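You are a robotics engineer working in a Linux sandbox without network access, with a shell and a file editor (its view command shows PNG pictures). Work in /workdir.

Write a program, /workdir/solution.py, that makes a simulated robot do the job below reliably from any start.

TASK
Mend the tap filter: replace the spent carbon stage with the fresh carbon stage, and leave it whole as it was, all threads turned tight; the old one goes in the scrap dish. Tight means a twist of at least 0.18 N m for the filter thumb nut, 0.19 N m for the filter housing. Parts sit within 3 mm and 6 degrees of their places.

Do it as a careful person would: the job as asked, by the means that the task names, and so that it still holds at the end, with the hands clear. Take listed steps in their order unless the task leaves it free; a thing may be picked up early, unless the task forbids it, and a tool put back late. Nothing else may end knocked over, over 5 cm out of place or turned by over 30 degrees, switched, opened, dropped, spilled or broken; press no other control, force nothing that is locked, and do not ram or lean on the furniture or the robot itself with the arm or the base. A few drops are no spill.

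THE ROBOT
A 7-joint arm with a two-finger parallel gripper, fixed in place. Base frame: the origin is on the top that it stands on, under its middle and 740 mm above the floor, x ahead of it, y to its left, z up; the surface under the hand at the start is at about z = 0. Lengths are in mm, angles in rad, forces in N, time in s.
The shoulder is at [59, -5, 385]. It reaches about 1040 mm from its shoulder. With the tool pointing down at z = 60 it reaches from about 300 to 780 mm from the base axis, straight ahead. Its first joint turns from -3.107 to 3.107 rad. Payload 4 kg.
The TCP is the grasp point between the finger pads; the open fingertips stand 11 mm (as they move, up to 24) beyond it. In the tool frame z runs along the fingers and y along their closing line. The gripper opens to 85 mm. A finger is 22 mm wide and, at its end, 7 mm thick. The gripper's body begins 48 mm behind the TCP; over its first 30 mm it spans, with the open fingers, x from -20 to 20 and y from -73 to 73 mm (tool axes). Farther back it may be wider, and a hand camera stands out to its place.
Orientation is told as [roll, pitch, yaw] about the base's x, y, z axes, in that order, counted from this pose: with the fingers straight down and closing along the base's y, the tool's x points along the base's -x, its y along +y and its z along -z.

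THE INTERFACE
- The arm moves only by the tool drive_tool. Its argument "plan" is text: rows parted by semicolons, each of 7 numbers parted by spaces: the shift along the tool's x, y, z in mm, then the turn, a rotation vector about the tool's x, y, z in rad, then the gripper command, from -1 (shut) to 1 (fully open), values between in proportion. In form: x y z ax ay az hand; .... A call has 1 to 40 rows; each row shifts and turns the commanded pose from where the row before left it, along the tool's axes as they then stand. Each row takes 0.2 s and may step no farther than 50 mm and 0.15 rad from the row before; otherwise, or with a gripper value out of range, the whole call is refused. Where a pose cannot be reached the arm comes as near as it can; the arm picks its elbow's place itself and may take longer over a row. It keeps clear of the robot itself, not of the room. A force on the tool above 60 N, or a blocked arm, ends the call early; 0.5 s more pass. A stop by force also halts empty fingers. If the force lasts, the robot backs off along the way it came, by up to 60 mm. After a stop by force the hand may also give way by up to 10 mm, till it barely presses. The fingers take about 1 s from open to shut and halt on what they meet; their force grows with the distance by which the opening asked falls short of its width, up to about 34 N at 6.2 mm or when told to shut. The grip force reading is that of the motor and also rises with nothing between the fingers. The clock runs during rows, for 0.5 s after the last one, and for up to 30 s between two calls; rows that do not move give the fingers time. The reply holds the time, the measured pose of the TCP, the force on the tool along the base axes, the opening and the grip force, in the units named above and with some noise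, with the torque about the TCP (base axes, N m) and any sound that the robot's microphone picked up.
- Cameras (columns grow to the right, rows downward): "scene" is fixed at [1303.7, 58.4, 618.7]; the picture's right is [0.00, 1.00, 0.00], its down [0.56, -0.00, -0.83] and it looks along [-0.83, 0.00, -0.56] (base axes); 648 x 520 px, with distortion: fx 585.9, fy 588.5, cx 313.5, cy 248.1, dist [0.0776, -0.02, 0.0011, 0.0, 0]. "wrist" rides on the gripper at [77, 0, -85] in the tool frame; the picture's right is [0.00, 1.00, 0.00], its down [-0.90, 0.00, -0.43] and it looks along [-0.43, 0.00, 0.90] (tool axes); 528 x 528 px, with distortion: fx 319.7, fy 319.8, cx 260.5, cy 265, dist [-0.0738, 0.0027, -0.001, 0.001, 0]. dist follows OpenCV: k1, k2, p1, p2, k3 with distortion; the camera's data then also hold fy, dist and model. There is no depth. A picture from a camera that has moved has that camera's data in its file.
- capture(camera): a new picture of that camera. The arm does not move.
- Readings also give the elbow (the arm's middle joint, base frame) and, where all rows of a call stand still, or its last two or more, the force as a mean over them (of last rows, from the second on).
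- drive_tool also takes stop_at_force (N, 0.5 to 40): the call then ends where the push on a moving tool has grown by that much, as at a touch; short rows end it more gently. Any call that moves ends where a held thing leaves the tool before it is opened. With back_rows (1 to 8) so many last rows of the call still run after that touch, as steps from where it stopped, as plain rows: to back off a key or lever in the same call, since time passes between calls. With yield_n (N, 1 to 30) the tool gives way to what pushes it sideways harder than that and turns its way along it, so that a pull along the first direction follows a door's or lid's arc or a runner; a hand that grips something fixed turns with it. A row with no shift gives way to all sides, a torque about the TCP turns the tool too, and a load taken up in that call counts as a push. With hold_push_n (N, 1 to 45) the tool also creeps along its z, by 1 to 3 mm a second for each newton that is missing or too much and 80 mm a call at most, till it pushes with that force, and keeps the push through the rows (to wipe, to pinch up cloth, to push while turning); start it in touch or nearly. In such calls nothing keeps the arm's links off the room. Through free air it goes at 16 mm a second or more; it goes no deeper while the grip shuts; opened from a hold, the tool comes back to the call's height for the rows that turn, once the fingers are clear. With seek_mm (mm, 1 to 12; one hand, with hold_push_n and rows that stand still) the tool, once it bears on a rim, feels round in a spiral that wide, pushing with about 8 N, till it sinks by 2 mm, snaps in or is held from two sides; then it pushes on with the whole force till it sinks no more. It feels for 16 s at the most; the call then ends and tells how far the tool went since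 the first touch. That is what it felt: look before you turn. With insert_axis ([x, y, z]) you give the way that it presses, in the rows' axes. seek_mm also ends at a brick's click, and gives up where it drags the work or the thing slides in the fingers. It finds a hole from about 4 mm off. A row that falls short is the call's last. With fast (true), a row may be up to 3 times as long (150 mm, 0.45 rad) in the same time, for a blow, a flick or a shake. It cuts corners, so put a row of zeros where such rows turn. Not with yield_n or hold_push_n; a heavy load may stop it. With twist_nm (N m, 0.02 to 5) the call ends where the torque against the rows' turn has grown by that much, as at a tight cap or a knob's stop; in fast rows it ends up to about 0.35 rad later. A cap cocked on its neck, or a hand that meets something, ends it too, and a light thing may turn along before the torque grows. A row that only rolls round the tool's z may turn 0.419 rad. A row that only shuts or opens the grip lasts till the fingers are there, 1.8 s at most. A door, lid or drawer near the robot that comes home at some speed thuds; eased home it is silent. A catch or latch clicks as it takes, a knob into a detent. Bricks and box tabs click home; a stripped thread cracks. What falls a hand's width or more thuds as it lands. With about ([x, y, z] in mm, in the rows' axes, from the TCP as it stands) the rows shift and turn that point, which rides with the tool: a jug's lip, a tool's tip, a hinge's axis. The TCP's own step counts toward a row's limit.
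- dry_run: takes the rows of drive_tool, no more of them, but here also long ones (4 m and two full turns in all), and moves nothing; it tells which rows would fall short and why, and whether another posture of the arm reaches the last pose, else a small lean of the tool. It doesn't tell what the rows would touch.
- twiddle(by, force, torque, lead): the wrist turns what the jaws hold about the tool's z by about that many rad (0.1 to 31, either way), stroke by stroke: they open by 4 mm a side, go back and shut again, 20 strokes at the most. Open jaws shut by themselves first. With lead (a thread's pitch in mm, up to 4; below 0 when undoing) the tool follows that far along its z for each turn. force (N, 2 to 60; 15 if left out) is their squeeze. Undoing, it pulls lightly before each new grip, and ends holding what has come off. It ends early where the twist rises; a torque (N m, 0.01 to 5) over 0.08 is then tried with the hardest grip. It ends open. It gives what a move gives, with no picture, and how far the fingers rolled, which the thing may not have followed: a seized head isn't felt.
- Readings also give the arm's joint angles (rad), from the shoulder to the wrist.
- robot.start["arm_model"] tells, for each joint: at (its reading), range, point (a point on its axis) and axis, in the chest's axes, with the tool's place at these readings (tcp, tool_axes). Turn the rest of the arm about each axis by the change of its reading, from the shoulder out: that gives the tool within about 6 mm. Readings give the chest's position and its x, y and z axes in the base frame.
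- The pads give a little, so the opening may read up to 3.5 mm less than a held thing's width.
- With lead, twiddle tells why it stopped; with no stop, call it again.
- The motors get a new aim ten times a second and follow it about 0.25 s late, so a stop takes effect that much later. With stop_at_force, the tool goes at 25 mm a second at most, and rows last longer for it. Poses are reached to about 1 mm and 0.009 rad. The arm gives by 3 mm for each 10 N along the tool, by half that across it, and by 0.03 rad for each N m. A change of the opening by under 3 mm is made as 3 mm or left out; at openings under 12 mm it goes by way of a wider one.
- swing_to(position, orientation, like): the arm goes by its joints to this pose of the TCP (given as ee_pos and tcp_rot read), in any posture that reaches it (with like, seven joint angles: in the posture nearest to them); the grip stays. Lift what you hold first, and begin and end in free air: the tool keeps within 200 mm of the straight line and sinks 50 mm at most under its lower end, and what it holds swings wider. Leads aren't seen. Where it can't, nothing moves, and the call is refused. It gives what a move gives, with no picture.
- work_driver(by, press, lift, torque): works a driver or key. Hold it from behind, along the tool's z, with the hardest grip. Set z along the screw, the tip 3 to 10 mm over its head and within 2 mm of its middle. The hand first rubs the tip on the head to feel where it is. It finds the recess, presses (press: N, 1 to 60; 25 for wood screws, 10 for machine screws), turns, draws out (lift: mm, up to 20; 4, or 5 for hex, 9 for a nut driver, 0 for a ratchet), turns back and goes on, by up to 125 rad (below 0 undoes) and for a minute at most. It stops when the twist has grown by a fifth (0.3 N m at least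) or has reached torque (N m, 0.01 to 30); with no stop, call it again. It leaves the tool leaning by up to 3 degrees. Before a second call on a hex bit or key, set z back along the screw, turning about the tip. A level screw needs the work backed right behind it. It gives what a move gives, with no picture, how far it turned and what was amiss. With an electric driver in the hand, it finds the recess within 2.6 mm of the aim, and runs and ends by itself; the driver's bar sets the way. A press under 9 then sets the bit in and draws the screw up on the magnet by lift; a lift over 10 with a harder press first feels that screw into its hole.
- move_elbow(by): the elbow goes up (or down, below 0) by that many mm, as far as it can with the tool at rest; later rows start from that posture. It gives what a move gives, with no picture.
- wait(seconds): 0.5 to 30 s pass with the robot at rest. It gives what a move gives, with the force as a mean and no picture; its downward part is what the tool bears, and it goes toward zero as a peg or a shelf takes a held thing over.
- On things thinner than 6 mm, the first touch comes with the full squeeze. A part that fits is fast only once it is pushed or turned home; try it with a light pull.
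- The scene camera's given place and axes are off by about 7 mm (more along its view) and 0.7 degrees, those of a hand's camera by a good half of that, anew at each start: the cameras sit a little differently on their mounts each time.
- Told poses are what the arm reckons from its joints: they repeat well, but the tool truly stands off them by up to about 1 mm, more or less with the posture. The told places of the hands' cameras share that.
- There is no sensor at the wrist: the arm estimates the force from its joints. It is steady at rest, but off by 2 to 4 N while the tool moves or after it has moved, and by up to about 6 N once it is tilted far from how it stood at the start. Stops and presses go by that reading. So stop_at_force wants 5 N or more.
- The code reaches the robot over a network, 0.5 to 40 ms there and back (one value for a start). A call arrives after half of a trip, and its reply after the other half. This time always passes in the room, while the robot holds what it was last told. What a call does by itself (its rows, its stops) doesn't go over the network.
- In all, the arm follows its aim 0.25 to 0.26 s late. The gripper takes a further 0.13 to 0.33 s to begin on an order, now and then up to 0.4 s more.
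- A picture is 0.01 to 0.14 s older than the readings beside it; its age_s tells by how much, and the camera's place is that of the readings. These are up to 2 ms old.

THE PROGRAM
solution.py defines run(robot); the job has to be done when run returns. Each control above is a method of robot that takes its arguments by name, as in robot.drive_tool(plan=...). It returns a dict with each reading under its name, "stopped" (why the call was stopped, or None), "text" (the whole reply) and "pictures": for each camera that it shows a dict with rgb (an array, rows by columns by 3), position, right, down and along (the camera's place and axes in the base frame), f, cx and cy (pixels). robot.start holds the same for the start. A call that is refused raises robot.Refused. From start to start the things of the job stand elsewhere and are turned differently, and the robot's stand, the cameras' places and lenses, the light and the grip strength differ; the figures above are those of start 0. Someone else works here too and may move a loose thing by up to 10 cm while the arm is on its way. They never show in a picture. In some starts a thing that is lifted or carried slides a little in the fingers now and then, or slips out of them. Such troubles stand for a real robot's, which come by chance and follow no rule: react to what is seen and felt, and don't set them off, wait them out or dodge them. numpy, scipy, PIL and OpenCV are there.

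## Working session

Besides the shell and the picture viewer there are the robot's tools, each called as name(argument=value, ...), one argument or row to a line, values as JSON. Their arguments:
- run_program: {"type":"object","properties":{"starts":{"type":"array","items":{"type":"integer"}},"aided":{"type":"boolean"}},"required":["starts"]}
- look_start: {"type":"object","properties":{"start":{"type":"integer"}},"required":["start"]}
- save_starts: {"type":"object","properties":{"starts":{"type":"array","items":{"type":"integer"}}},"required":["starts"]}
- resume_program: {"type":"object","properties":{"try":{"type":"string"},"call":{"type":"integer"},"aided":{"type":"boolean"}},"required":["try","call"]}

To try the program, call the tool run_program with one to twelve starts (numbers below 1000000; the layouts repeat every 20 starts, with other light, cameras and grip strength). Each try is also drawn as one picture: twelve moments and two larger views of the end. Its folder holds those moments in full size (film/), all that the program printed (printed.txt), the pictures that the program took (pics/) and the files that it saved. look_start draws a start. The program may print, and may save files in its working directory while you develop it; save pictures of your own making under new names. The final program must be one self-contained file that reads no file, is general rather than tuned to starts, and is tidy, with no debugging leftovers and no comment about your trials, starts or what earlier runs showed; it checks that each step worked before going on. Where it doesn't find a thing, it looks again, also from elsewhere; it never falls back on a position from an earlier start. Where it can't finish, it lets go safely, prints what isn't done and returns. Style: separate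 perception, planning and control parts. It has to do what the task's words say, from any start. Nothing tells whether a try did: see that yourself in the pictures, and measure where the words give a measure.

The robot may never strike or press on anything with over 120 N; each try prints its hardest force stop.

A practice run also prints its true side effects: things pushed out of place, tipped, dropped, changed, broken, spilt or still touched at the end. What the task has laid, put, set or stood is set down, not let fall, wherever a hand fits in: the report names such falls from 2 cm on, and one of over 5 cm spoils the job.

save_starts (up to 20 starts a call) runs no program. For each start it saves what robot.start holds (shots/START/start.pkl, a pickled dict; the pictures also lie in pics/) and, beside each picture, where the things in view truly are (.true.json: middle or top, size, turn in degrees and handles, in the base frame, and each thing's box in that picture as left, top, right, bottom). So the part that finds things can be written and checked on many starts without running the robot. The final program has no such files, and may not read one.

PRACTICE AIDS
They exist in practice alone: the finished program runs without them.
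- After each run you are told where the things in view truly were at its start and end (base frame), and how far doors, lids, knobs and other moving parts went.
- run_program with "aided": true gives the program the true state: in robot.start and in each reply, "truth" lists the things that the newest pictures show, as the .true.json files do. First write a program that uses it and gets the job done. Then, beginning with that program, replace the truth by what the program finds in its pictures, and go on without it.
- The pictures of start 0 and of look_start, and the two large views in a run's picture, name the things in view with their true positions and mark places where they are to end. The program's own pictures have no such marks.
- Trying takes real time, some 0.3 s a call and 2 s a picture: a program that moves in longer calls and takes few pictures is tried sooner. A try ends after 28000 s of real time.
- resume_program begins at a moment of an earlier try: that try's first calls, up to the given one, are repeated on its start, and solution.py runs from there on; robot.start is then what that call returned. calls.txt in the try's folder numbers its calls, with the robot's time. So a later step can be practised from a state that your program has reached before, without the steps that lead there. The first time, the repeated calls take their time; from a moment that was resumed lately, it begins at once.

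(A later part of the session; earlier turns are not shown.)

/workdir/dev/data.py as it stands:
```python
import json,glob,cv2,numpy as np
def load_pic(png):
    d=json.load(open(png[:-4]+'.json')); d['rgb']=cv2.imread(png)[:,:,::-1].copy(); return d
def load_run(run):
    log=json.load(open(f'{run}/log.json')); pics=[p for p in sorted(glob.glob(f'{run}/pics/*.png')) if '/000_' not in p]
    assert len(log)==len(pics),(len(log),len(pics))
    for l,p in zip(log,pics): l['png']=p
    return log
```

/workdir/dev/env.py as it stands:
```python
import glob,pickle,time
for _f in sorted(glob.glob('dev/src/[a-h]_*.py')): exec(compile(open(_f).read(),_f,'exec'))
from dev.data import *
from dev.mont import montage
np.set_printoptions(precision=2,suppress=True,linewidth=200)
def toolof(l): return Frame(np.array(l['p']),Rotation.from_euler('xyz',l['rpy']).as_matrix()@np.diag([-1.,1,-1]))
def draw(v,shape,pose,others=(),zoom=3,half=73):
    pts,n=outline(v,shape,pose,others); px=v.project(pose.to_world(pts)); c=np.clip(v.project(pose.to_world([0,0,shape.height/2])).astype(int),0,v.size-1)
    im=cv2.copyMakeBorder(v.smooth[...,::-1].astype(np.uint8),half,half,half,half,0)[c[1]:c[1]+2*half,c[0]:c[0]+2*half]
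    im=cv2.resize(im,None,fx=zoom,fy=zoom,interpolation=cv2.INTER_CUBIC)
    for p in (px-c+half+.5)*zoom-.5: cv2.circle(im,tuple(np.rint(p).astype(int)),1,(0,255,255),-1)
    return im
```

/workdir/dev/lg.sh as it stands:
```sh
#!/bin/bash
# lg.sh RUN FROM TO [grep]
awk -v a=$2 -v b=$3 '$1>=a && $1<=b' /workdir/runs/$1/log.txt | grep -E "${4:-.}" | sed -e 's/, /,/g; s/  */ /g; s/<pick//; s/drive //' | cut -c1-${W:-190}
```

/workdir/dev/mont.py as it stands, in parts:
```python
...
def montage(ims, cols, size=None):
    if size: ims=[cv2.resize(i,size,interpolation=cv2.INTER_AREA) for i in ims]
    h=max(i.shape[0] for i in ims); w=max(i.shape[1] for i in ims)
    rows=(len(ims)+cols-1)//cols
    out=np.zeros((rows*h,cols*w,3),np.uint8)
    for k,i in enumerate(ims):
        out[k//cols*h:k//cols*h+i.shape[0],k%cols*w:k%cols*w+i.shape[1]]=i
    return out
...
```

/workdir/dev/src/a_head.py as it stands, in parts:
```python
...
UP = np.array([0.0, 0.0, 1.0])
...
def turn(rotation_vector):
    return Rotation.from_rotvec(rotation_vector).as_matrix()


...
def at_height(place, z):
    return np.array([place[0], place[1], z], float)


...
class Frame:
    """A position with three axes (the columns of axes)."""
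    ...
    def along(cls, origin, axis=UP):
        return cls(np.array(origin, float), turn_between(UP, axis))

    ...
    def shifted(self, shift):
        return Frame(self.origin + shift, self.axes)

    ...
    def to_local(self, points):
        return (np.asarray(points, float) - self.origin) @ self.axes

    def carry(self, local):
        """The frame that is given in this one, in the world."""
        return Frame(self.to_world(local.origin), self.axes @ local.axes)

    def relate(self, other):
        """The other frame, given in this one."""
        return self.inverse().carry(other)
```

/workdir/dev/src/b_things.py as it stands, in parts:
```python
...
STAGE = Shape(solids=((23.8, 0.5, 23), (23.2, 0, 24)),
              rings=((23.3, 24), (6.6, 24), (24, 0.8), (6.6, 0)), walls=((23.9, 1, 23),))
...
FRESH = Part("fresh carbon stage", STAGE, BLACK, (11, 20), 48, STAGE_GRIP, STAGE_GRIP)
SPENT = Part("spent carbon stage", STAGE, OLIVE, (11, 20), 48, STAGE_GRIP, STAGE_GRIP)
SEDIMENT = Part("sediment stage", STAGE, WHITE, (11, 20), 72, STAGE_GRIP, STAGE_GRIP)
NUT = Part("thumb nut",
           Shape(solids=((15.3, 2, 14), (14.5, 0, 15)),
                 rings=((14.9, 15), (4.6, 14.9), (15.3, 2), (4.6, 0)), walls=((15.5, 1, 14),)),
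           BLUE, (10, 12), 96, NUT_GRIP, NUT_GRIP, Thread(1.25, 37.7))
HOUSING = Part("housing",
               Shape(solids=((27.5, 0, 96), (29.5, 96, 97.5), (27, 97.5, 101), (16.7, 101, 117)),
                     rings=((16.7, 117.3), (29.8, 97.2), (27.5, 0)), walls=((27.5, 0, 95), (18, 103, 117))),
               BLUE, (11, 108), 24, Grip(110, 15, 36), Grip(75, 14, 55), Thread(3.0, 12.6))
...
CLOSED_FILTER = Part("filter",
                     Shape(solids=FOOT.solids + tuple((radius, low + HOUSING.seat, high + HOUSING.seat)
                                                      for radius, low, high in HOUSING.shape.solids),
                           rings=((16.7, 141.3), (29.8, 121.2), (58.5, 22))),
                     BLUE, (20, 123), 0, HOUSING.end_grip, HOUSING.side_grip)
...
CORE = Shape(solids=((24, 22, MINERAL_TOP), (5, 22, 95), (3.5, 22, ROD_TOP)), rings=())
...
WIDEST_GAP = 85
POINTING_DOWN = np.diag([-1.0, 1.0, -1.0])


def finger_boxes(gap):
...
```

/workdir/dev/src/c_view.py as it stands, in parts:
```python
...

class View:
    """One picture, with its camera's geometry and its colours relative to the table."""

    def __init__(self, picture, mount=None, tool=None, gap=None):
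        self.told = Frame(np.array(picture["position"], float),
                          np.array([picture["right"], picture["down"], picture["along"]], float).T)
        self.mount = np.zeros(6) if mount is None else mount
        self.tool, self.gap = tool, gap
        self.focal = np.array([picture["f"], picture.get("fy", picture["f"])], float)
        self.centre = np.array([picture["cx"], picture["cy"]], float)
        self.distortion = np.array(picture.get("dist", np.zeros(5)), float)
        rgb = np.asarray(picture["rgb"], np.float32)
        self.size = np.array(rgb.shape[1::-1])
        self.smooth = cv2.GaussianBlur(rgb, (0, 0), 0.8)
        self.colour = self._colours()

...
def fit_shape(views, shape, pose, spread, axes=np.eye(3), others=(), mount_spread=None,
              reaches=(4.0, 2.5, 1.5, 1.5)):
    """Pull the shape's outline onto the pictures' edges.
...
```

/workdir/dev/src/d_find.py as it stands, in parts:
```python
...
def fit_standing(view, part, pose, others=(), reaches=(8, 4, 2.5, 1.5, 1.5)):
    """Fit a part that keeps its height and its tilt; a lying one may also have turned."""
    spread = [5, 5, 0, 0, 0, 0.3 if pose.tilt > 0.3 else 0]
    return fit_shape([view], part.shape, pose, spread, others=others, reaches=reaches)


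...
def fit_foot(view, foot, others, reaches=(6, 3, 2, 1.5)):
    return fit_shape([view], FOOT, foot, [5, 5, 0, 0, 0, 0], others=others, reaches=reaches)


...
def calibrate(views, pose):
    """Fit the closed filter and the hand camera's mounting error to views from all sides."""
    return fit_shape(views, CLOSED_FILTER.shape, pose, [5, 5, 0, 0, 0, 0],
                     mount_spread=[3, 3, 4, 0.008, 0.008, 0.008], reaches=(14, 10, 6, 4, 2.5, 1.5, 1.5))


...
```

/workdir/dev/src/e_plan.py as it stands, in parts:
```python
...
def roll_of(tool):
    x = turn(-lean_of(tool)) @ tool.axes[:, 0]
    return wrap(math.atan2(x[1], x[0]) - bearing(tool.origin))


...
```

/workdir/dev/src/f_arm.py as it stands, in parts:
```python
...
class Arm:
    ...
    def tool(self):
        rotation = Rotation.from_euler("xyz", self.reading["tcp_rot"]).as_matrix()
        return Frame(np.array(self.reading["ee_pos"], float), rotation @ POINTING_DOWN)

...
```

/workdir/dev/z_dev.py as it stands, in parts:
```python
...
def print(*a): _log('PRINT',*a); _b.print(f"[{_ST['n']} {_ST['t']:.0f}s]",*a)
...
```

View /workdir/dev/o.png

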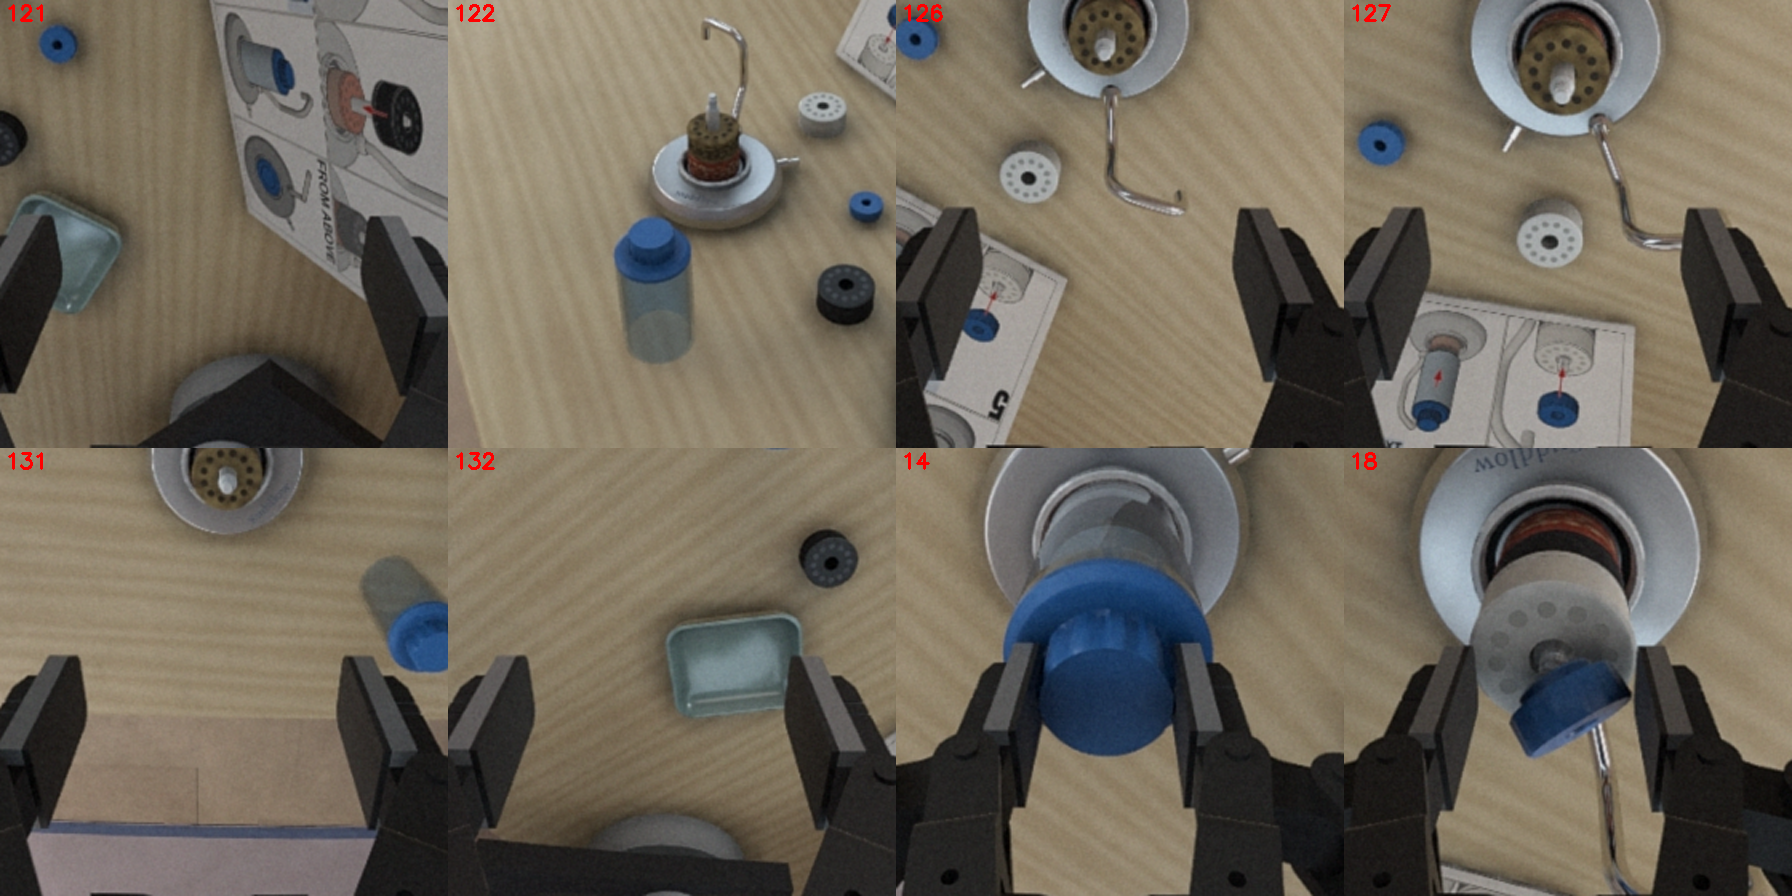

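```bash
cd /workdir && sed -i "s|sorted(glob.glob(f'{run}/pics/\*.png'))|sorted(glob.glob(f'{run}/pics/*.png'),key=lambda p:int(p.split('/')[-1].split('_')[0]))|" dev/data.py && python3 -m dev.v1
```

```text
(no output)
```

View /workdir/dev/o.png

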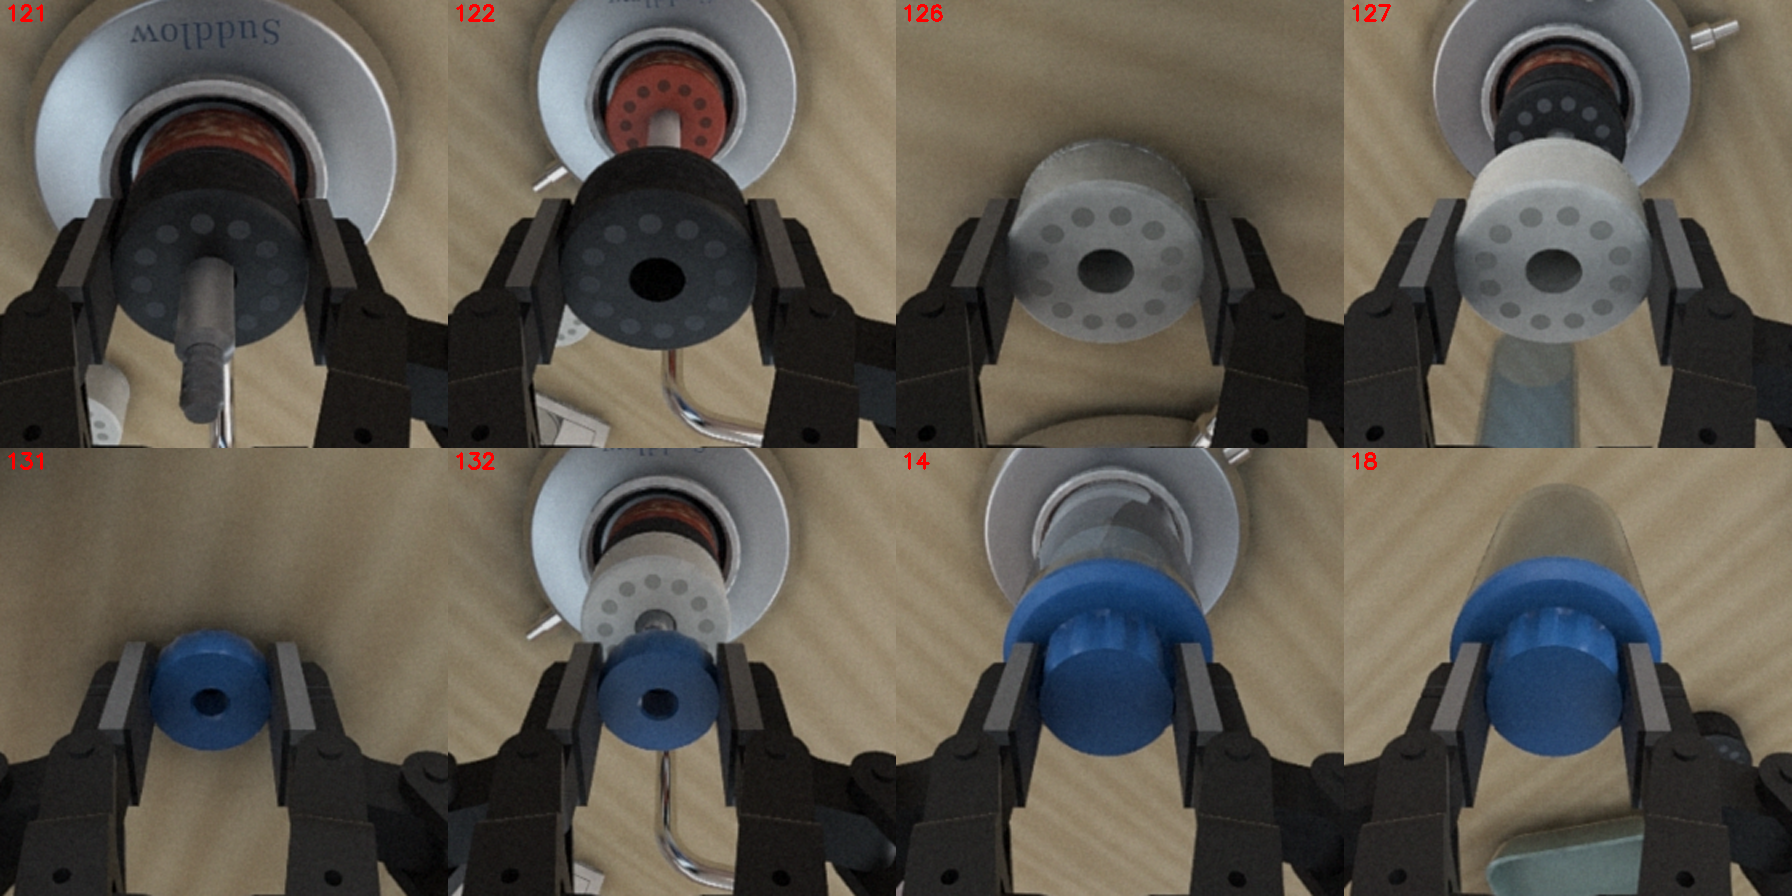

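```bash
cd /workdir && W=175 dev/lg.sh 015_start11 724 782 'take \[|check_hold|track_foot|feel|screw|rise|lower_onto [TF]|fit_held|PRINT' | cut -c1-175; echo; W=175 dev/lg.sh 015_start11 901 990 'take \[|check_hold|feel|screw|rise|lower_onto [TF]|fit_held|PRINT' | head -50
```

```text
 724 899.7 fit_held thumb nut 0.66 [-0.5,-0.9,24.5] ax [0.043,-0.005,-0.999] T [481.0,-169.0,8.0] tilt 0 yaw 83.0
 724 899.7 take [0.3,-0.9,24.4] ax [0.0,-0.005,-1.0]
 729 908.0 fit_held thumb nut 0.55 [-3.5,-0.9,28.5] ax [0.069,-0.005,-0.998] T [626.0,-201.0,127.0] tilt 0 yaw -143.0
 729 908.0 check_hold [-2.6,-0.9,28.4] ax [0.025,-0.005,-1.0]
 729 908.0 track_foot 0.88 [625.4,-200.4,0.0] T [625.0,-201.0,36.0] -178.0
 731 909.5 feel<lower_onto<lower_onto_rod p [626.1,-198.8,144.1] r [-0.004,0.03,-1.571] F [0.3,3.7,-1.5] tq 0.04 g 31.5 j [-0.5,1.7] {'stop_at_force': 7.0}
 732 911.9 feel<lower_onto<lower_onto_rod p [626.6,-199.2,132.8] r [-0.004,0.03,-1.571] F [-1.4,1.9,-0.4] tq -0.04 g 31.5 j [-0.4,1.7] {'stop_at_force': 6.0} stopped in row 9:
 732 911.9 lower_onto True goal [626.5,-198.5,132.0] at [626.6,-199.2,132.8]
 733 917.8 screw<screw_down<put_on_rod p [624.6,-200.2,127.9] r [-0.007,0.023,1.096] F [3.7,0.2,-4.3] tq -0.08 g 31.5 j [0.5,-1.4] {'hold_push_n': 5.0}
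 734 918.9 rise<screw_down<put_on_rod p [624.3,-200.4,129.7] r [-0.009,0.021,1.096] F [2.7,1.9,-4.4] tq -0.08 g 31.5 j [0.5,-1.4] 
 735 920.0 rise<comes_free<screw_down p [622.6,-201.0,133.8] r [-0.007,0.023,1.096] F [0.4,1.9,-1.2] tq -0.03 g 31.5 j [0.5,-1.4] 
 735 920.0 PRINT Thumb nut: its thread did not take.
 741 927.8 fit_held thumb nut 0.65 [-3.1,-0.9,26.4] ax [0.102,-0.005,-0.995] T [480.0,-170.0,38.0] tilt 0 yaw 82.0
 741 927.8 check_hold [-2.2,-0.9,26.4] ax [0.059,-0.005,-0.998]
 742 929.1 feel<lower_onto<put_aside p [479.6,-168.8,38.7] r [0.0,0.058,2.354] F [-0.4,3.1,-1.6] tq -0.1 g 31.5 j [0.1,-0.3] {'stop_at_force': 7.0}
 743 931.7 feel<lower_onto<put_aside p [480.2,-169.3,24.7] r [0.0,0.059,2.354] F [-1.5,2.0,0.2] tq 0.03 g 31.5 j [0.1,-0.3] {'stop_at_force': 6.0} stopped in row 10: the force
 743 931.7 lower_onto True goal [479.8,-169.2,26.5] at [480.2,-169.3,24.7]
 755 944.0 feel<take p [482.5,-169.4,25.8] r [0.0,0.004,2.355] F [-0.7,1.0,-0.9] tq -0.01 g 50.2 j [0.1,-0.2] {'stop_at_force': 9.0}
 761 949.0 fit_held thumb nut 0.68 [-1.1,-1.4,25.5] ax [0.041,0.0,-0.999] T [482.0,-169.0,8.0] tilt 0 yaw 81.0
 761 949.0 take [-0.6,-1.4,25.8] ax [0.004,0.0,-1.0]
 766 957.3 fit_held thumb nut 0.53 [-7.6,-1.4,33.4] ax [0.129,0.0,-0.992] T [627.0,-201.0,128.0] tilt 0 yaw -144.0
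 766 957.3 check_hold [-7.1,-1.4,33.8] ax [0.092,0.0,-0.996]
 766 957.3 track_foot 0.86 [625.7,-200.3,0.0] T [625.0,-201.0,36.0] -178.0
 768 960.9 feel<lower_onto<lower_onto_rod p [627.3,-196.5,134.9] r [0.0,0.091,-1.574] F [-0.3,3.4,4.2] tq -0.03 g 31.5 j [-0.5,1.7] {'stop_at_force': 6.0}
 768 960.9 lower_onto False goal [627.1,-196.3,137.8] at [627.3,-196.5,134.9]
 771 962.6 fit_held thumb nut 0.51 [-6.9,-1.4,33.1] ax [0.111,0.0,-0.994] T [627.0,-196.0,119.0] tilt 5 yaw -144.0
 771 962.6 check_hold [-6.4,-1.4,33.4] ax [0.074,0.0,-0.997]
 771 962.6 track_foot 0.85 [625.8,-200.4,0.0] T [625.0,-201.0,36.0] -178.0
 773 965.2 feel<lower_onto<lower_onto_rod p [627.4,-196.4,134.7] r [-0.004,0.071,-1.574] F [-0.9,1.8,-0.1] tq -0.02 g 31.5 j [-0.5,1.7] {'stop_at_force': 6.0} stopped in row 4
 773 965.2 lower_onto True goal [627.2,-196.5,137.3] at [627.4,-196.4,134.7]
 774 971.2 screw<screw_down<put_on_rod p [623.2,-203.9,134.5] r [-0.003,0.072,1.108] F [0.3,0.4,2.6] tq 0.01 g 31.5 j [0.5,-1.4] {'hold_push_n': 5.0}
 775 972.3 rise<screw_down<put_on_rod p [623.2,-203.8,134.5] r [-0.005,0.071,1.11] F [-1.2,1.6,1.4] tq 0.02 g 31.5 j [0.5,-1.4] 
 776 973.4 rise<comes_free<screw_down p [622.6,-202.2,135.4] r [-0.004,0.072,1.114] F [-0.3,2.2,-2.0] tq 0.13 g 31.5 j [0.5,-1.4] 
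 777 974.5 rise<comes_free<screw_down p [623.3,-202.4,134.3] r [-0.004,0.07,1.114] F [-1.9,2.5,4.4] tq 0.12 g 31.5 j [0.5,-1.4] 
 778 976.1 set_fingers<regrip<screw_down p [623.2,-202.3,134.2] r [-0.004,0.072,1.114] F [-0.4,0.4,0.5] tq 0.11 g 43.3 j [0.5,-1.4] 
 779 979.4 screw<regrip<screw_down p [623.1,-203.4,131.9] r [-0.012,-0.071,-1.78] F [-1.0,1.7,-1.5] tq 0.03 g 43.3 j [-1.0,1.1] 
 781 980.4 PIC 146 from_hand<regrip<screw_down
 781 980.4 track_foot 0.81 [625.2,-199.8,0.0] T [625.0,-201.0,36.0] -178.0
 782 981.1 move<regrip<screw_down p [625.3,-199.1,124.8] r [0.009,0.005,-1.78] F [-1.6,1.3,-0.7] tq -0.11 g 43.3 j [-1.0,1.1] 

 901 1128.5 fit_held thumb nut 0.68 [-1.2,-1.2,25.6] ax [0.044,0.0,-0.999] T [468.0,-249.0,8.0] tilt 0 yaw 125.0
 901 1128.5 take [-0.2,-1.2,24.8] ax [0.0,0.0,-1.0]
 906 1138.2 fit_held thumb nut 0.52 [-3.5,-1.2,30.5] ax [0.082,-0.0,-0.997] T [626.0,-199.0,127.0] tilt 0 yaw -55.0
 906 1138.2 check_hold [-2.4,-1.2,29.7] ax [0.038,0.0,-0.999]
 908 1141.8 feel<lower_onto<lower_onto_rod p [626.9,-198.4,133.6] r [-0.004,0.04,-1.571] F [-0.8,3.1,0.3] tq 0.07 g 31.2 j [-1.2,1.3] {'stop_at_force': 6.0} stopped in row 9: 
 908 1141.8 lower_onto True goal [627.0,-198.7,133.3] at [626.9,-198.4,133.6]
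 909 1147.7 screw<screw_down<put_on_rod p [625.2,-202.7,133.3] r [-0.009,0.042,1.103] F [-1.0,1.9,5.2] tq -0.09 g 31.2 j [-0.4,-2.0] {'hold_push_n': 5.0}
 910 1148.8 rise<screw_down<put_on_rod p [625.1,-202.9,133.4] r [-0.007,0.035,1.1] F [0.1,1.7,2.1] tq -0.03 g 31.2 j [-0.4,-2.0] 
 911 1150.0 rise<comes_free<screw_down p [623.5,-201.2,134.3] r [-0.001,0.035,1.101] F [0.2,2.6,-2.4] tq -0.04 g 31.2 j [-0.4,-2.0] 
 912 1151.1 rise<comes_free<screw_down p [624.1,-201.5,133.4] r [-0.002,0.035,1.103] F [-0.6,2.7,2.0] tq 0.05 g 31.2 j [-0.4,-2.0] 
 913 1152.6 set_fingers<regrip<screw_down p [623.9,-201.5,133.4] r [-0.002,0.035,1.103] F [0.5,2.8,-1.1] tq -0.04 g 43.3 j [-0.4,-2.0] 
 914 1156.3 screw<regrip<screw_down p [623.6,-201.2,130.1] r [-0.007,-0.035,-1.78] F [-1.5,3.5,-1.6] tq 0.03 g 43.3 j [-1.1,1.1] 
 916 1157.3 PIC 174 from_hand<regrip<screw_down
 917 1158.0 move<regrip<screw_down p [626.0,-200.7,125.4] r [0.007,0.0,-1.784] F [0.5,1.3,-1.0] tq -0.08 g 43.3 j [-1.1,1.1] 
 918 1159.9 set_fingers<regrip<screw_down p [624.2,-201.6,124.9] r [0.0,-0.003,-1.786] F [-1.9,2.3,-0.9] tq 0.04 g 31.5 j [-1.1,1.1] 
 920 1164.3 screw<screw_down<put_on_rod p [626.2,-200.0,125.1] r [-0.002,-0.003,1.098] F [-0.3,4.6,-1.3] tq -0.13 g 31.5 j [0.3,-1.5] {'twist_nm': 0.3}
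 921 1165.3 wait rest<turns_tight<screw_down p [626.3,-200.1,125.1] r [-0.004,-0.003,1.098] F [-0.1,4.6,-1.4] tq -0.13 g 31.5 j [0.3,-1.5] 
 922 1166.4 set_fingers<regrip<screw_down p [625.5,-200.8,124.7] r [-0.009,-0.002,1.101] F [-0.8,3.3,-1.3] tq 0.08 g 43.3 j [0.3,-1.5] 
 923 1169.9 screw<regrip<screw_down p [625.7,-201.2,125.1] r [0.01,-0.001,-1.779] F [-0.6,2.6,-2.2] tq -0.01 g 43.3 j [-0.9,1.1] 
 925 1170.9 PIC 175 from_hand<regrip<screw_down
 926 1171.7 move<regrip<screw_down p [625.7,-200.8,125.1] r [0.009,-0.001,-1.78] F [-0.3,2.6,-2.2] tq -0.01 g 43.3 j [-0.9,1.1] 
 927 1173.5 set_fingers<regrip<screw_down p [625.5,-200.1,125.5] r [0.004,-0.004,-1.78] F [-0.3,3.9,-1.7] tq -0.12 g 31.5 j [-0.9,1.1] 
 929 1178.8 screw<screw_down<put_on_rod p [624.8,-201.0,126.0] r [-0.002,0.005,1.098] F [-1.3,1.8,-0.8] tq -0.09 g 31.5 j [0.3,-1.5] {'twist_nm': 0.3}
 930 1179.8 wait rest<turns_tight<screw_down p [624.8,-200.9,126.0] r [-0.002,0.005,1.098] F [-1.4,1.8,-0.6] tq -0.09 g 31.5 j [0.3,-1.5] 
 931 1180.9 set_fingers<regrip<screw_down p [625.6,-200.5,125.6] r [-0.005,0.002,1.101] F [-1.7,1.5,-1.0] tq -0.06 g 42.9 j [0.3,-1.5] 
 932 1184.3 screw<regrip<screw_down p [625.6,-201.3,126.4] r [0.005,0.0,-1.78] F [-1.2,3.2,-0.6] tq -0.23 g 42.9 j [-0.8,1.2] 
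 934 1185.3 PIC 176 from_hand<regrip<screw_down
 935 1186.1 move<regrip<screw_down p [625.2,-200.5,126.5] r [0.005,0.0,-1.782] F [-0.6,3.2,-3.9] tq 0.05 g 43.3 j [-0.8,1.2] 
 936 1187.4 set_fingers<regrip<screw_down p [626.1,-200.7,127.7] r [0.008,0.0,-1.782] F [1.2,2.5,-1.6] tq -0.08 g 32.7 j [-0.8,1.2] 
 938 1191.8 screw<screw_down<put_on_rod p [623.7,-200.3,127.4] r [0.007,0.003,1.098] F [-0.9,1.8,2.2] tq 0.04 g 32.7 j [0.4,-1.5] {'twist_nm': 0.3}
 939 1192.8 wait rest<turns_tight<screw_down p [623.7,-200.2,127.4] r [0.007,0.003,1.098] F [-0.9,1.8,2.4] tq 0.04 g 32.7 j [0.4,-1.5] 
 940 1194.4 set_fingers<regrip<screw_down p [623.4,-200.2,127.3] r [0.007,0.003,1.098] F [1.1,1.8,-0.3] tq -0.04 g 43.3 j [0.4,-1.5] 
 941 1197.7 screw<regrip<screw_down p [625.5,-200.8,126.5] r [0.002,0.0,-1.779] F [-2.0,3.7,-3.4] tq -0.04 g 43.3 j [-0.9,1.2] 
 943 1198.7 PIC 177 from_hand<regrip<screw_down
 944 1199.5 move<regrip<screw_down p [625.2,-200.1,126.0] r [0.002,0.0,-1.782] F [-1.3,2.2,-0.8] tq 0.05 g 43.3 j [-0.9,1.2] 
 945 1201.3 set_fingers<regrip<screw_down p [624.6,-199.3,126.0] r [-0.002,0.002,-1.78] F [-2.3,2.8,-0.8] tq 0.13 g 31.5 j [-0.9,1.2] 
 947 1205.7 screw<screw_down<put_on_rod p [624.8,-202.0,126.6] r [0.002,0.004,1.094] F [1.7,-1.5,-1.6] tq -0.07 g 31.5 j [0.3,-1.5] {'twist_nm': 0.3}
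 948 1206.7 wait rest<turns_tight<screw_down p [624.7,-202.0,126.7] r [0.002,0.004,1.094] F [1.5,-1.3,-1.6] tq -0.08 g 31.5 j [0.3,-1.5] 
 949 1208.0 set_fingers<regrip<screw_down p [625.5,-200.4,126.5] r [0.002,0.002,1.103] F [0.8,1.5,-1.8] tq -0.12 g 43.3 j [0.3,-1.5] 
 950 1211.4 screw<regrip<screw_down p [625.6,-200.0,126.7] r [0.002,-0.002,-1.779] F [-1.9,2.7,-1.2] tq 0.06 g 43.3 j [-0.8,1.2] 
 952 1212.4 PIC 178 from_hand<regrip<screw_down
 953 1213.2 move<regrip<screw_down p [625.7,-200.0,126.8] r [0.002,-0.002,-1.783] F [-1.9,2.6,-1.2] tq 0.07 g 43.3 j [-0.8,1.2] 
 954 1214.5 set_fingers<regrip<screw_down p [628.6,-201.3,128.5] r [0.009,-0.002,-1.786] F [2.2,1.4,-0.2] tq -0.04 g 32.3 j [-0.8,1.2] 
 956 1218.9 screw<screw_down<put_on_rod p [621.9,-199.3,128.1] r [0.016,0.007,1.103] F [-9.7,4.1,5.2] tq 0.04 g 32.3 j [0.4,-1.5] {'twist_nm': 0.3}
 957 1219.9 wait rest<turns_tight<screw_down p [621.9,-199.3,128.1] r [0.016,0.007,1.103] F [-9.6,4.0,5.2] tq 0.04 g 32.3 j [0.4,-1.5] 
 958 1221.5 set_fingers<regrip<screw_down p [621.7,-199.2,128.4] r [0.016,0.005,1.103] F [-1.0,2.5,-0.8] tq 0.08 g 42.9 j [0.4,-1.5] 
 958 1221.5 PRINT Thumb nut: the arm fell short of its aim.
```

```bash
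cd /workdir && cat > dev/t2.py <<'E'
from dev.env import *
import sys
run='runs/015_start11'; L=load_run(run); mount=np.array(json.load(open(run+'/mount.json')))
def V(i):
    l=L[i]; return View(load_pic(l['png']),mount,toolof(l),l['gap'])
for part,z,idx in ((FRESH,25.8,(101,102,103,104,105,121,122)),(SEDIMENT,26.3,(53,54,126,127)),(SPENT,26.3,(96,97)),(NUT,25.2,(47,49,131,132,133,137,138,139,143,144)),(HOUSING,125,(14,18))):
    for i in idx:
        v=V(i); hold=Frame(np.array([0,0,z]),POINTING_DOWN)
        f=fit_shape([v],part.shape,v.tool.carry(hold),[3,3,0,0,0,0],axes=v.tool.axes,reaches=(6,4,2.5,1.5,1.5))
        h=v.tool.relate(f.pose); t=L[i]['truth'][{'housing':'filter housing','thumb nut':'filter thumb nut'}.get(part.name,part.name)]
        print(part.name,i,'%.2f'%f.support,h.origin,'true',v.tool.to_local(np.array(t['centre'])-part.shape.height/2*UP),'roll %.2f'%roll_of(v.tool))
E
python3 -m dev.t2
```

```text
fresh carbon stage 101 0.66 [-0.77 -0.8  25.8 ] true [-0.55  0.75 25.8 ] roll -0.28
fresh carbon stage 102 0.67 [-0.3 -0.  25.8] true [-1.17 -0.1  25.51] roll 1.91
fresh carbon stage 103 0.70 [-0.21  0.27 25.8 ] true [-1.16  0.15 25.89] roll 1.91
fresh carbon stage 104 0.61 [-0.68  0.23 25.8 ] true [-1.42 -0.47 25.58] roll 1.90
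fresh carbon stage 105 0.66 [-0.2  0.2 25.8] true [-1.86 -0.12 26.36] roll 1.91
fresh carbon stage 121 0.51 [-0.51  0.43 25.8 ] true [-1.6   0.33 25.6 ] roll 1.91
fresh carbon stage 122 0.73 [-0.62  0.38 25.8 ] true [-1.4   0.23 26.1 ] roll 1.91
sediment stage 53 0.64 [-1.23 -0.53 26.3 ] true [ 0.2   0.53 26.  ] roll -0.97
sediment stage 54 0.56 [-1.1  -0.02 26.3 ] true [ 1.06 -0.06 25.6 ] roll -1.52
sediment stage 126 0.72 [-0.77 -0.02 26.3 ] true [ 1.42  0.48 26.6 ] roll -1.52
sediment stage 127 0.74 [-0.03 -0.7  26.3 ] true [ 0.42  0.54 26.5 ] roll -0.97
spent carbon stage 96 0.51 [ 0.8   0.66 26.3 ] true [ 0.58 -0.25 26.6 ] roll 1.91
spent carbon stage 97 0.82 [ 1.49 -1.12 26.3 ] true [ 1.05  0.1  26.5 ] roll 0.13
thumb nut 47 0.61 [-0.88 -0.82 25.2 ] true [-0.4   0.55 25.7 ] roll -1.23
thumb nut 49 0.46 [-0.25 -1.35 25.2 ] true [ 0.42  0.28 25.2 ] roll -0.31
thumb nut 131 0.59 [-0.36 -0.68 25.2 ] true [-0.67  0.83 24.7 ] roll -0.05
thumb nut 132 0.61 [-1.18  0.55 25.2 ] true [-1.58  0.22 25.  ] roll 1.91
thumb nut 133 0.50 [-0.17 -0.83 25.2 ] true [-1.02  0.47 24.88] roll -0.40
thumb nut 137 0.50 [-0.19 -0.91 25.2 ] true [ 0.5  0.9 23.9] roll -0.41
thumb nut 138 0.58 [-0.75  0.56 25.2 ] true [ 0.3 -0.3 24.6] roll 1.90
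thumb nut 139 0.65 [-1.65 -1.2  25.2 ] true [-0.54  0.12 24.29] roll -0.40
thumb nut 143 0.51 [-0.2  -1.37 25.2 ] true [-0.6   0.07 25.3 ] roll -0.41
thumb nut 144 0.60 [-0.23  0.57 25.2 ] true [-1.48 -0.15 25.8 ] roll 1.91
housing 14 0.49 [  0.29  -0.94 125.  ] true [  0.    -0.48 125.4 ] roll -1.21
housing 18 0.50 [  1.76  -0.89 125.  ] true [  0.   -0.2 124. ] roll 0.03
```

```bash
cd /workdir && cat > dev/t3.py <<'E'
from dev.env import *
np.set_printoptions(precision=4)
run='runs/015_start11'; L=load_run(run); mount=np.array(json.load(open(run+'/mount.json'))); print(mount)
for i in (101,102,121,122,126,127,131,132,133,137,138,139,143,144,14,18):
    l=L[i]; v=View(load_pic(l['png']),mount,toolof(l),l['gap']); c=v.tool.relate(v.told)
    print(i,c.origin.round(2),Rotation.from_matrix(c.axes).as_rotvec(),'roll %.2f'%roll_of(v.tool))
print(open(L[132]['png'][:-4]+'.json').read())
E
python3 -m dev.t3
```

```text
[ 1.8526  1.6634 -9.5753 -0.0102  0.0105 -0.0224]
101 [ 76.55  -1.1  -84.98] [-0.3475 -0.3462  1.5442] roll -0.28
102 [ 77.87   0.1  -85.19] [-0.3508 -0.3487  1.5425] roll 1.91
121 [ 77.8    0.83 -84.91] [-0.351  -0.3491  1.544 ] roll 1.91
122 [ 77.8    0.53 -84.7 ] [-0.3507 -0.3491  1.5437] roll 1.91
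126 [ 75.81   0.06 -85.15] [-0.3476 -0.3499  1.5412] roll -1.52
127 [ 76.03  -0.55 -85.05] [-0.346  -0.3482  1.5431] roll -0.97
131 [ 76.79  -0.94 -84.85] [-0.3474 -0.3466  1.5441] roll -0.05
132 [ 77.56   0.49 -85.17] [-0.3504 -0.3481  1.5435] roll 1.91
133 [ 76.52  -0.87 -84.99] [-0.3457 -0.3472  1.5437] roll -0.40
137 [ 76.65  -1.24 -84.89] [-0.3477 -0.3465  1.5431] roll -0.41
138 [ 77.81   0.36 -84.9 ] [-0.3522 -0.3493  1.5442] roll 1.90
139 [ 76.23  -1.15 -84.89] [-0.3469 -0.3472  1.5426] roll -0.40
143 [ 76.42  -0.94 -85.09] [-0.3471 -0.3477  1.5431] roll -0.41
144 [ 77.66   0.42 -85.07] [-0.3502 -0.3493  1.543 ] roll 1.91
14 [ 75.5   -0.53 -84.9 ] [-0.3469 -0.3487  1.5437] roll -1.21
18 [ 77.4   -0.87 -85.2 ] [-0.3485 -0.347   1.5444] roll 0.03
{"position": [626.8, -122.2, 230.9], "right": [1.0, 0.0011, 0.0046], "down": [-0.001, -0.9038, 0.428], "along": [0.0046, -0.428, -0.9038], "f": 319.7, "cx": 260.5, "cy": 265.0, "fy": 319.8, "dist": [-0.0738, 0.0027, -0.001, 0.001, 0], "model": "radial", "age_s": 0.023}
```

```bash
cd /workdir && cat > dev/t4.py <<'E'
from dev.env import *
import sys
np.set_printoptions(precision=4)
NAME={'housing':'filter housing','thumb nut':'filter thumb nut'}
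a=math.asin(0.428)
NOM=Frame(np.array([77.,0,-85]),np.array([[0,1,0],[-math.cos(a),0,-math.sin(a)],[-math.sin(a),0,math.cos(a)]]).T)
for s in (0,9,10,11):
    run=f'runs/015_start{s}'; L=load_run(run)
    for rigid in (0,1):
        def V(i,mount):
            l=L[i]; v=View(load_pic(l['png']),mount,toolof(l),l['gap'])
            if rigid: v.told=v.tool.carry(NOM)
            return v
        idx=[i for i,l in enumerate(L) if 'look_round' in l['who'] or (i<9 and '<listcomp>' in l['who'])][:6]
        m=np.zeros(6); vs=[V(i,m) for i in idx]; T=np.array(L[idx[0]]['truth']['filter housing']['centre'],float); T[2]=0
        f=calibrate(vs[:3],Frame.along(T)); f=calibrate(vs,f.pose); m[:]=f.mount
        rel=[v.tool.relate(View(load_pic(L[i]['png'])).told).origin for v,i in zip(vs,idx)]
        print(s,rigid,'%.2f'%f.support,(f.pose.origin-T).round(2),m, np.mean(rel,0).round(1))
        print('    per view',[ (fit_standing(v,CLOSED_FILTER,f.pose).pose.origin-f.pose.origin)[:2].round(1).tolist() for v in vs])
        out=[]
        for i,l in enumerate(L[:60]):
            if l['who'].startswith('from_hand<take') and l['gap']<37 and abs(l['p'][2]-149)<2 or l['who'].startswith('from_hand<take') and l['gap']<33 and abs(l['p'][2]-121)<2:
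                part=HOUSING if l['gap']>33 else NUT; v=V(i,m); ft=fit_foot(v,Frame.along(f.pose.origin),[(part.shape,Frame.along(at_height(f.pose.origin,part.seat))),(STAGE,Frame.along(at_height(f.pose.origin,72))),(CORE,f.pose)])
                p=fit_standing(v,part,Frame.along(at_height(ft.pose.origin,part.seat)))
                out.append(f'{part.name} {p.support:.2f} {v.tool.to_local(p.pose.origin)[:2].round(1)} foot {v.tool.to_local(at_height(ft.pose.origin,part.seat))[:2].round(1)}')
        print('   ',' | '.join(out))
E
python3 -m dev.t4
```

```text
0 0 0.90 [0.66 1.24 0.  ] [ 1.1343  2.9202 -1.0343 -0.0006  0.0005 -0.0038] [ 76.9  -0.3 -84.9]
    per view [[0.2, -0.2], [0.2, -0.1], [0.0, -0.1], [-0.0, 0.1], [-0.1, 0.0], [-0.0, 0.1]]
    housing 0.50 [0.9 1.1] foot [-1.  -0.4] | thumb nut 0.59 [-0.1  1.1] foot [0.5 0.4] | thumb nut 0.51 [-0.1  1. ] foot [ 1.  -3.2] | thumb nut 0.22 [  3.5 -10.2] foot [ 3.6 -9.3] | thumb nut 0.36 [ 8.3 -9.7] foot [ 9.4 -9.6]
0 1 0.89 [0.68 0.38 0.  ] [ 0.7359  2.9705 -0.9229 -0.0031  0.0019 -0.0054] [ 76.9  -0.3 -84.9]
    per view [[-0.1, -0.2], [0.2, -0.1], [-0.0, -0.0], [-0.1, -0.1], [-0.1, 0.1], [0.1, 0.0]]
    housing 0.42 [1.7 0.7] foot [ 0.  -0.5] | thumb nut 0.56 [1.  0.3] foot [ 1.7 -0.3] | thumb nut 0.47 [1.  0.4] foot [ 1.8 -3.7] | thumb nut 0.25 [  4.6 -10.5] foot [ 4.6 -9.8] | thumb nut 0.34 [ 10.4 -10.4] foot [10.7 -9.8]
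9 0 0.90 [-1.58  0.7   0.  ] [ 0.6112  1.2328  1.4148 -0.0087 -0.0089  0.0103] [ 76.8  -0.1 -84.9]
    per view [[-0.2, -0.1], [0.1, 0.2], [-0.1, -0.0], [0.0, 0.0], [-0.0, -0.1], [0.1, 0.1]]
    housing 0.44 [0.8 1.1] foot [-0.5  1.7] | thumb nut 0.55 [-0.5  0.1] foot [0.4 0.9] | thumb nut 0.29 [6.4 0.5] foot [ 4.3 -1.1]
9 1 0.89 [-1.34 -0.37  0.  ] [ 0.7822  0.9197  1.3949 -0.0128 -0.0095  0.0094] [ 76.8  -0.1 -84.9]
    per view [[-0.3, -0.1], [0.2, 0.1], [-0.1, -0.0], [-0.0, 0.1], [-0.1, -0.1], [0.2, 0.1]]
    housing 0.45 [2.  0.5] foot [0.6 1. ] | thumb nut 0.48 [ 1.  -0.6] foot [1.6 0.1] | thumb nut 0.27 [ 6.6 -0.9] foot [ 5.2 -2.1]
10 0 0.86 [0.01 0.95 0.  ] [-2.3384  1.9546  2.9089 -0.0044  0.0151 -0.0225] [ 76.9  -0.1 -84.9]
    per view [[0.0, -0.2], [0.2, -0.1], [0.0, -0.4], [-0.0, 0.0], [-0.5, 0.3], [0.1, 0.1]]
    housing 0.53 [ 3.1 -2.5] foot [ 0.4 -1. ] | thumb nut 0.57 [ 0.3 -0.4] foot [ 1.  -0.6]
10 1 0.87 [-0.43  0.21  0.  ] [-2.7459  1.8293  3.0104 -0.0083  0.0179 -0.0299] [ 76.9  -0.1 -84.9]
    per view [[-0.1, -0.2], [0.1, -0.4], [0.2, -0.3], [-0.1, 0.1], [-0.1, 0.1], [0.1, 0.1]]
    housing 0.52 [ 3.4 -1.8] foot [ 0.7 -0.4] | thumb nut 0.55 [0.8 0.3] foot [1.4 0.2]
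11 0 0.85 [0.52 0.73 0.  ] [ 1.8943  1.6837 -9.5504 -0.0101  0.0102 -0.022 ] [ 76.8  -0.  -84.9]
    per view [[0.1, -0.2], [0.2, -0.1], [0.1, -0.1], [-0.2, -0.1], [0.0, 0.0], [-0.1, 0.2]]
    housing 0.45 [ 0.3 -1.5] foot [-0.9 -1.4] | thumb nut 0.58 [-0.  -0.5] foot [ 0.1 -1.2]
11 1 0.86 [-0.11 -0.05  0.  ] [ 2.901   1.5693 -9.482  -0.0139  0.005  -0.0101] [ 76.8  -0.  -84.9]
    per view [[-0.1, 0.0], [0.1, 0.1], [-0.0, 0.1], [-0.0, -0.1], [-0.0, -0.0], [0.1, 0.0]]
    housing 0.49 [ 1.6 -0.8] foot [ 0.1 -0.5] | thumb nut 0.49 [ 0.9 -0.1] foot [ 0.9 -0.2]
```

```bash
cd /workdir && cat >> dev/env.py <<'E'
NAME={'housing':'filter housing','thumb nut':'filter thumb nut'}
def truth(l,part): return l['truth'][NAME.get(part.name,part.name)]
E
python3 - <<'E'
import re
p='/workdir/dev/src/c_view.py'; s=open(p).read()
s=s.replace('''        self.told = Frame(np.array(picture["position"], float),
                          np.array([picture["right"], picture["down"], picture["along"]], float).T)
''','''        self.told = camera_frame(picture) if tool is None else tool.carry(HAND_CAMERA)
''')
s=s.replace('''class View:''','''def camera_frame(picture):
    return Frame(np.array(picture["position"], float),
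                 np.array([picture["right"], picture["down"], picture["along"]], float).T)


class View:''')
open(p,'w').write(s)
p='/workdir/dev/src/b_things.py'; s=open(p).read()
s=s.replace('''POINTING_DOWN = np.diag([-1.0, 1.0, -1.0])
''','''POINTING_DOWN = np.diag([-1.0, 1.0, -1.0])
HAND_CAMERA = Frame(np.array([77.0, 0.0, -85.0]), turn([0, -0.4435, 0]) @ turn(math.pi / 2 * UP))
''')
open(p,'w').write(s)
E
cat > dev/v2.py <<'E'
from dev.env import *
print(HAND_CAMERA.axes.T.round(3))
for s in range(0,20,4):
    st=pickle.load(open(f'shots/{s}/start.pkl','rb')); t=Frame(np.array(st['ee_pos']),Rotation.from_euler('xyz',st['tcp_rot']).as_matrix()@POINTING_DOWN)
    c=t.carry(HAND_CAMERA).relate(camera_frame(st['pictures']['wrist'])); print(s,c.origin,1000*Rotation.from_matrix(c.axes).as_rotvec())
ims=[]
for s in (0,10,11):
    run=f'runs/015_start{s}'; L=load_run(run); m=np.zeros(6)
    V=lambda i:View(load_pic(L[i]['png']),m,toolof(L[i]),L[i]['gap'])
    idx=[i for i,l in enumerate(L) if 'look_round' in l['who'] or (i<9 and '<listcomp>' in l['who'])][:6]
    vs=[V(i) for i in idx]; T=np.array(L[idx[0]]['truth']['filter housing']['centre'],float); T[2]=0
    f=calibrate(vs[:3],Frame.along(T)); f=calibrate(vs,f.pose); m[:]=f.mount
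    i=[i for i,l in enumerate(L) if l['who'].startswith('from_hand<take')][0]; v=V(i)
    ft=fit_foot(v,f.pose,[(HOUSING.shape,f.pose.shifted(24*UP))])
    ims.append(draw(v,HOUSING.shape,ft.pose.shifted(24*UP),zoom=3,half=100))
    i=[i for i,l in enumerate(L) if l['who'].startswith('from_hand<take') and abs(l['p'][2]-121)<2][0]; v=V(i)
    ft=fit_foot(v,f.pose,[(STAGE,f.pose.shifted(z*UP)) for z in (24,48,72)])
    ims.append(draw(v,NUT.shape,ft.pose.shifted(96*UP),zoom=6,half=50))
cv2.imwrite('dev/o.png',montage(ims[::2]+ims[1::2],3))
E
python3 -m dev.v2
```

```text
[[ 0.    1.    0.  ]
 [-0.9   0.   -0.43]
 [-0.43  0.    0.9 ]]
0 [ 1.2   0.13 -0.11] [-0.21 -0.38  0.29]
4 [0.2  1.08 0.46] [-1.33  0.42 -0.85]
8 [0.9  0.14 0.18] [-2.88 -0.28 -1.79]
12 [0.47 0.85 0.24] [-1.2  -0.65 -0.66]
16 [0.7  0.41 0.53] [-1.45  1.32  1.88]
```

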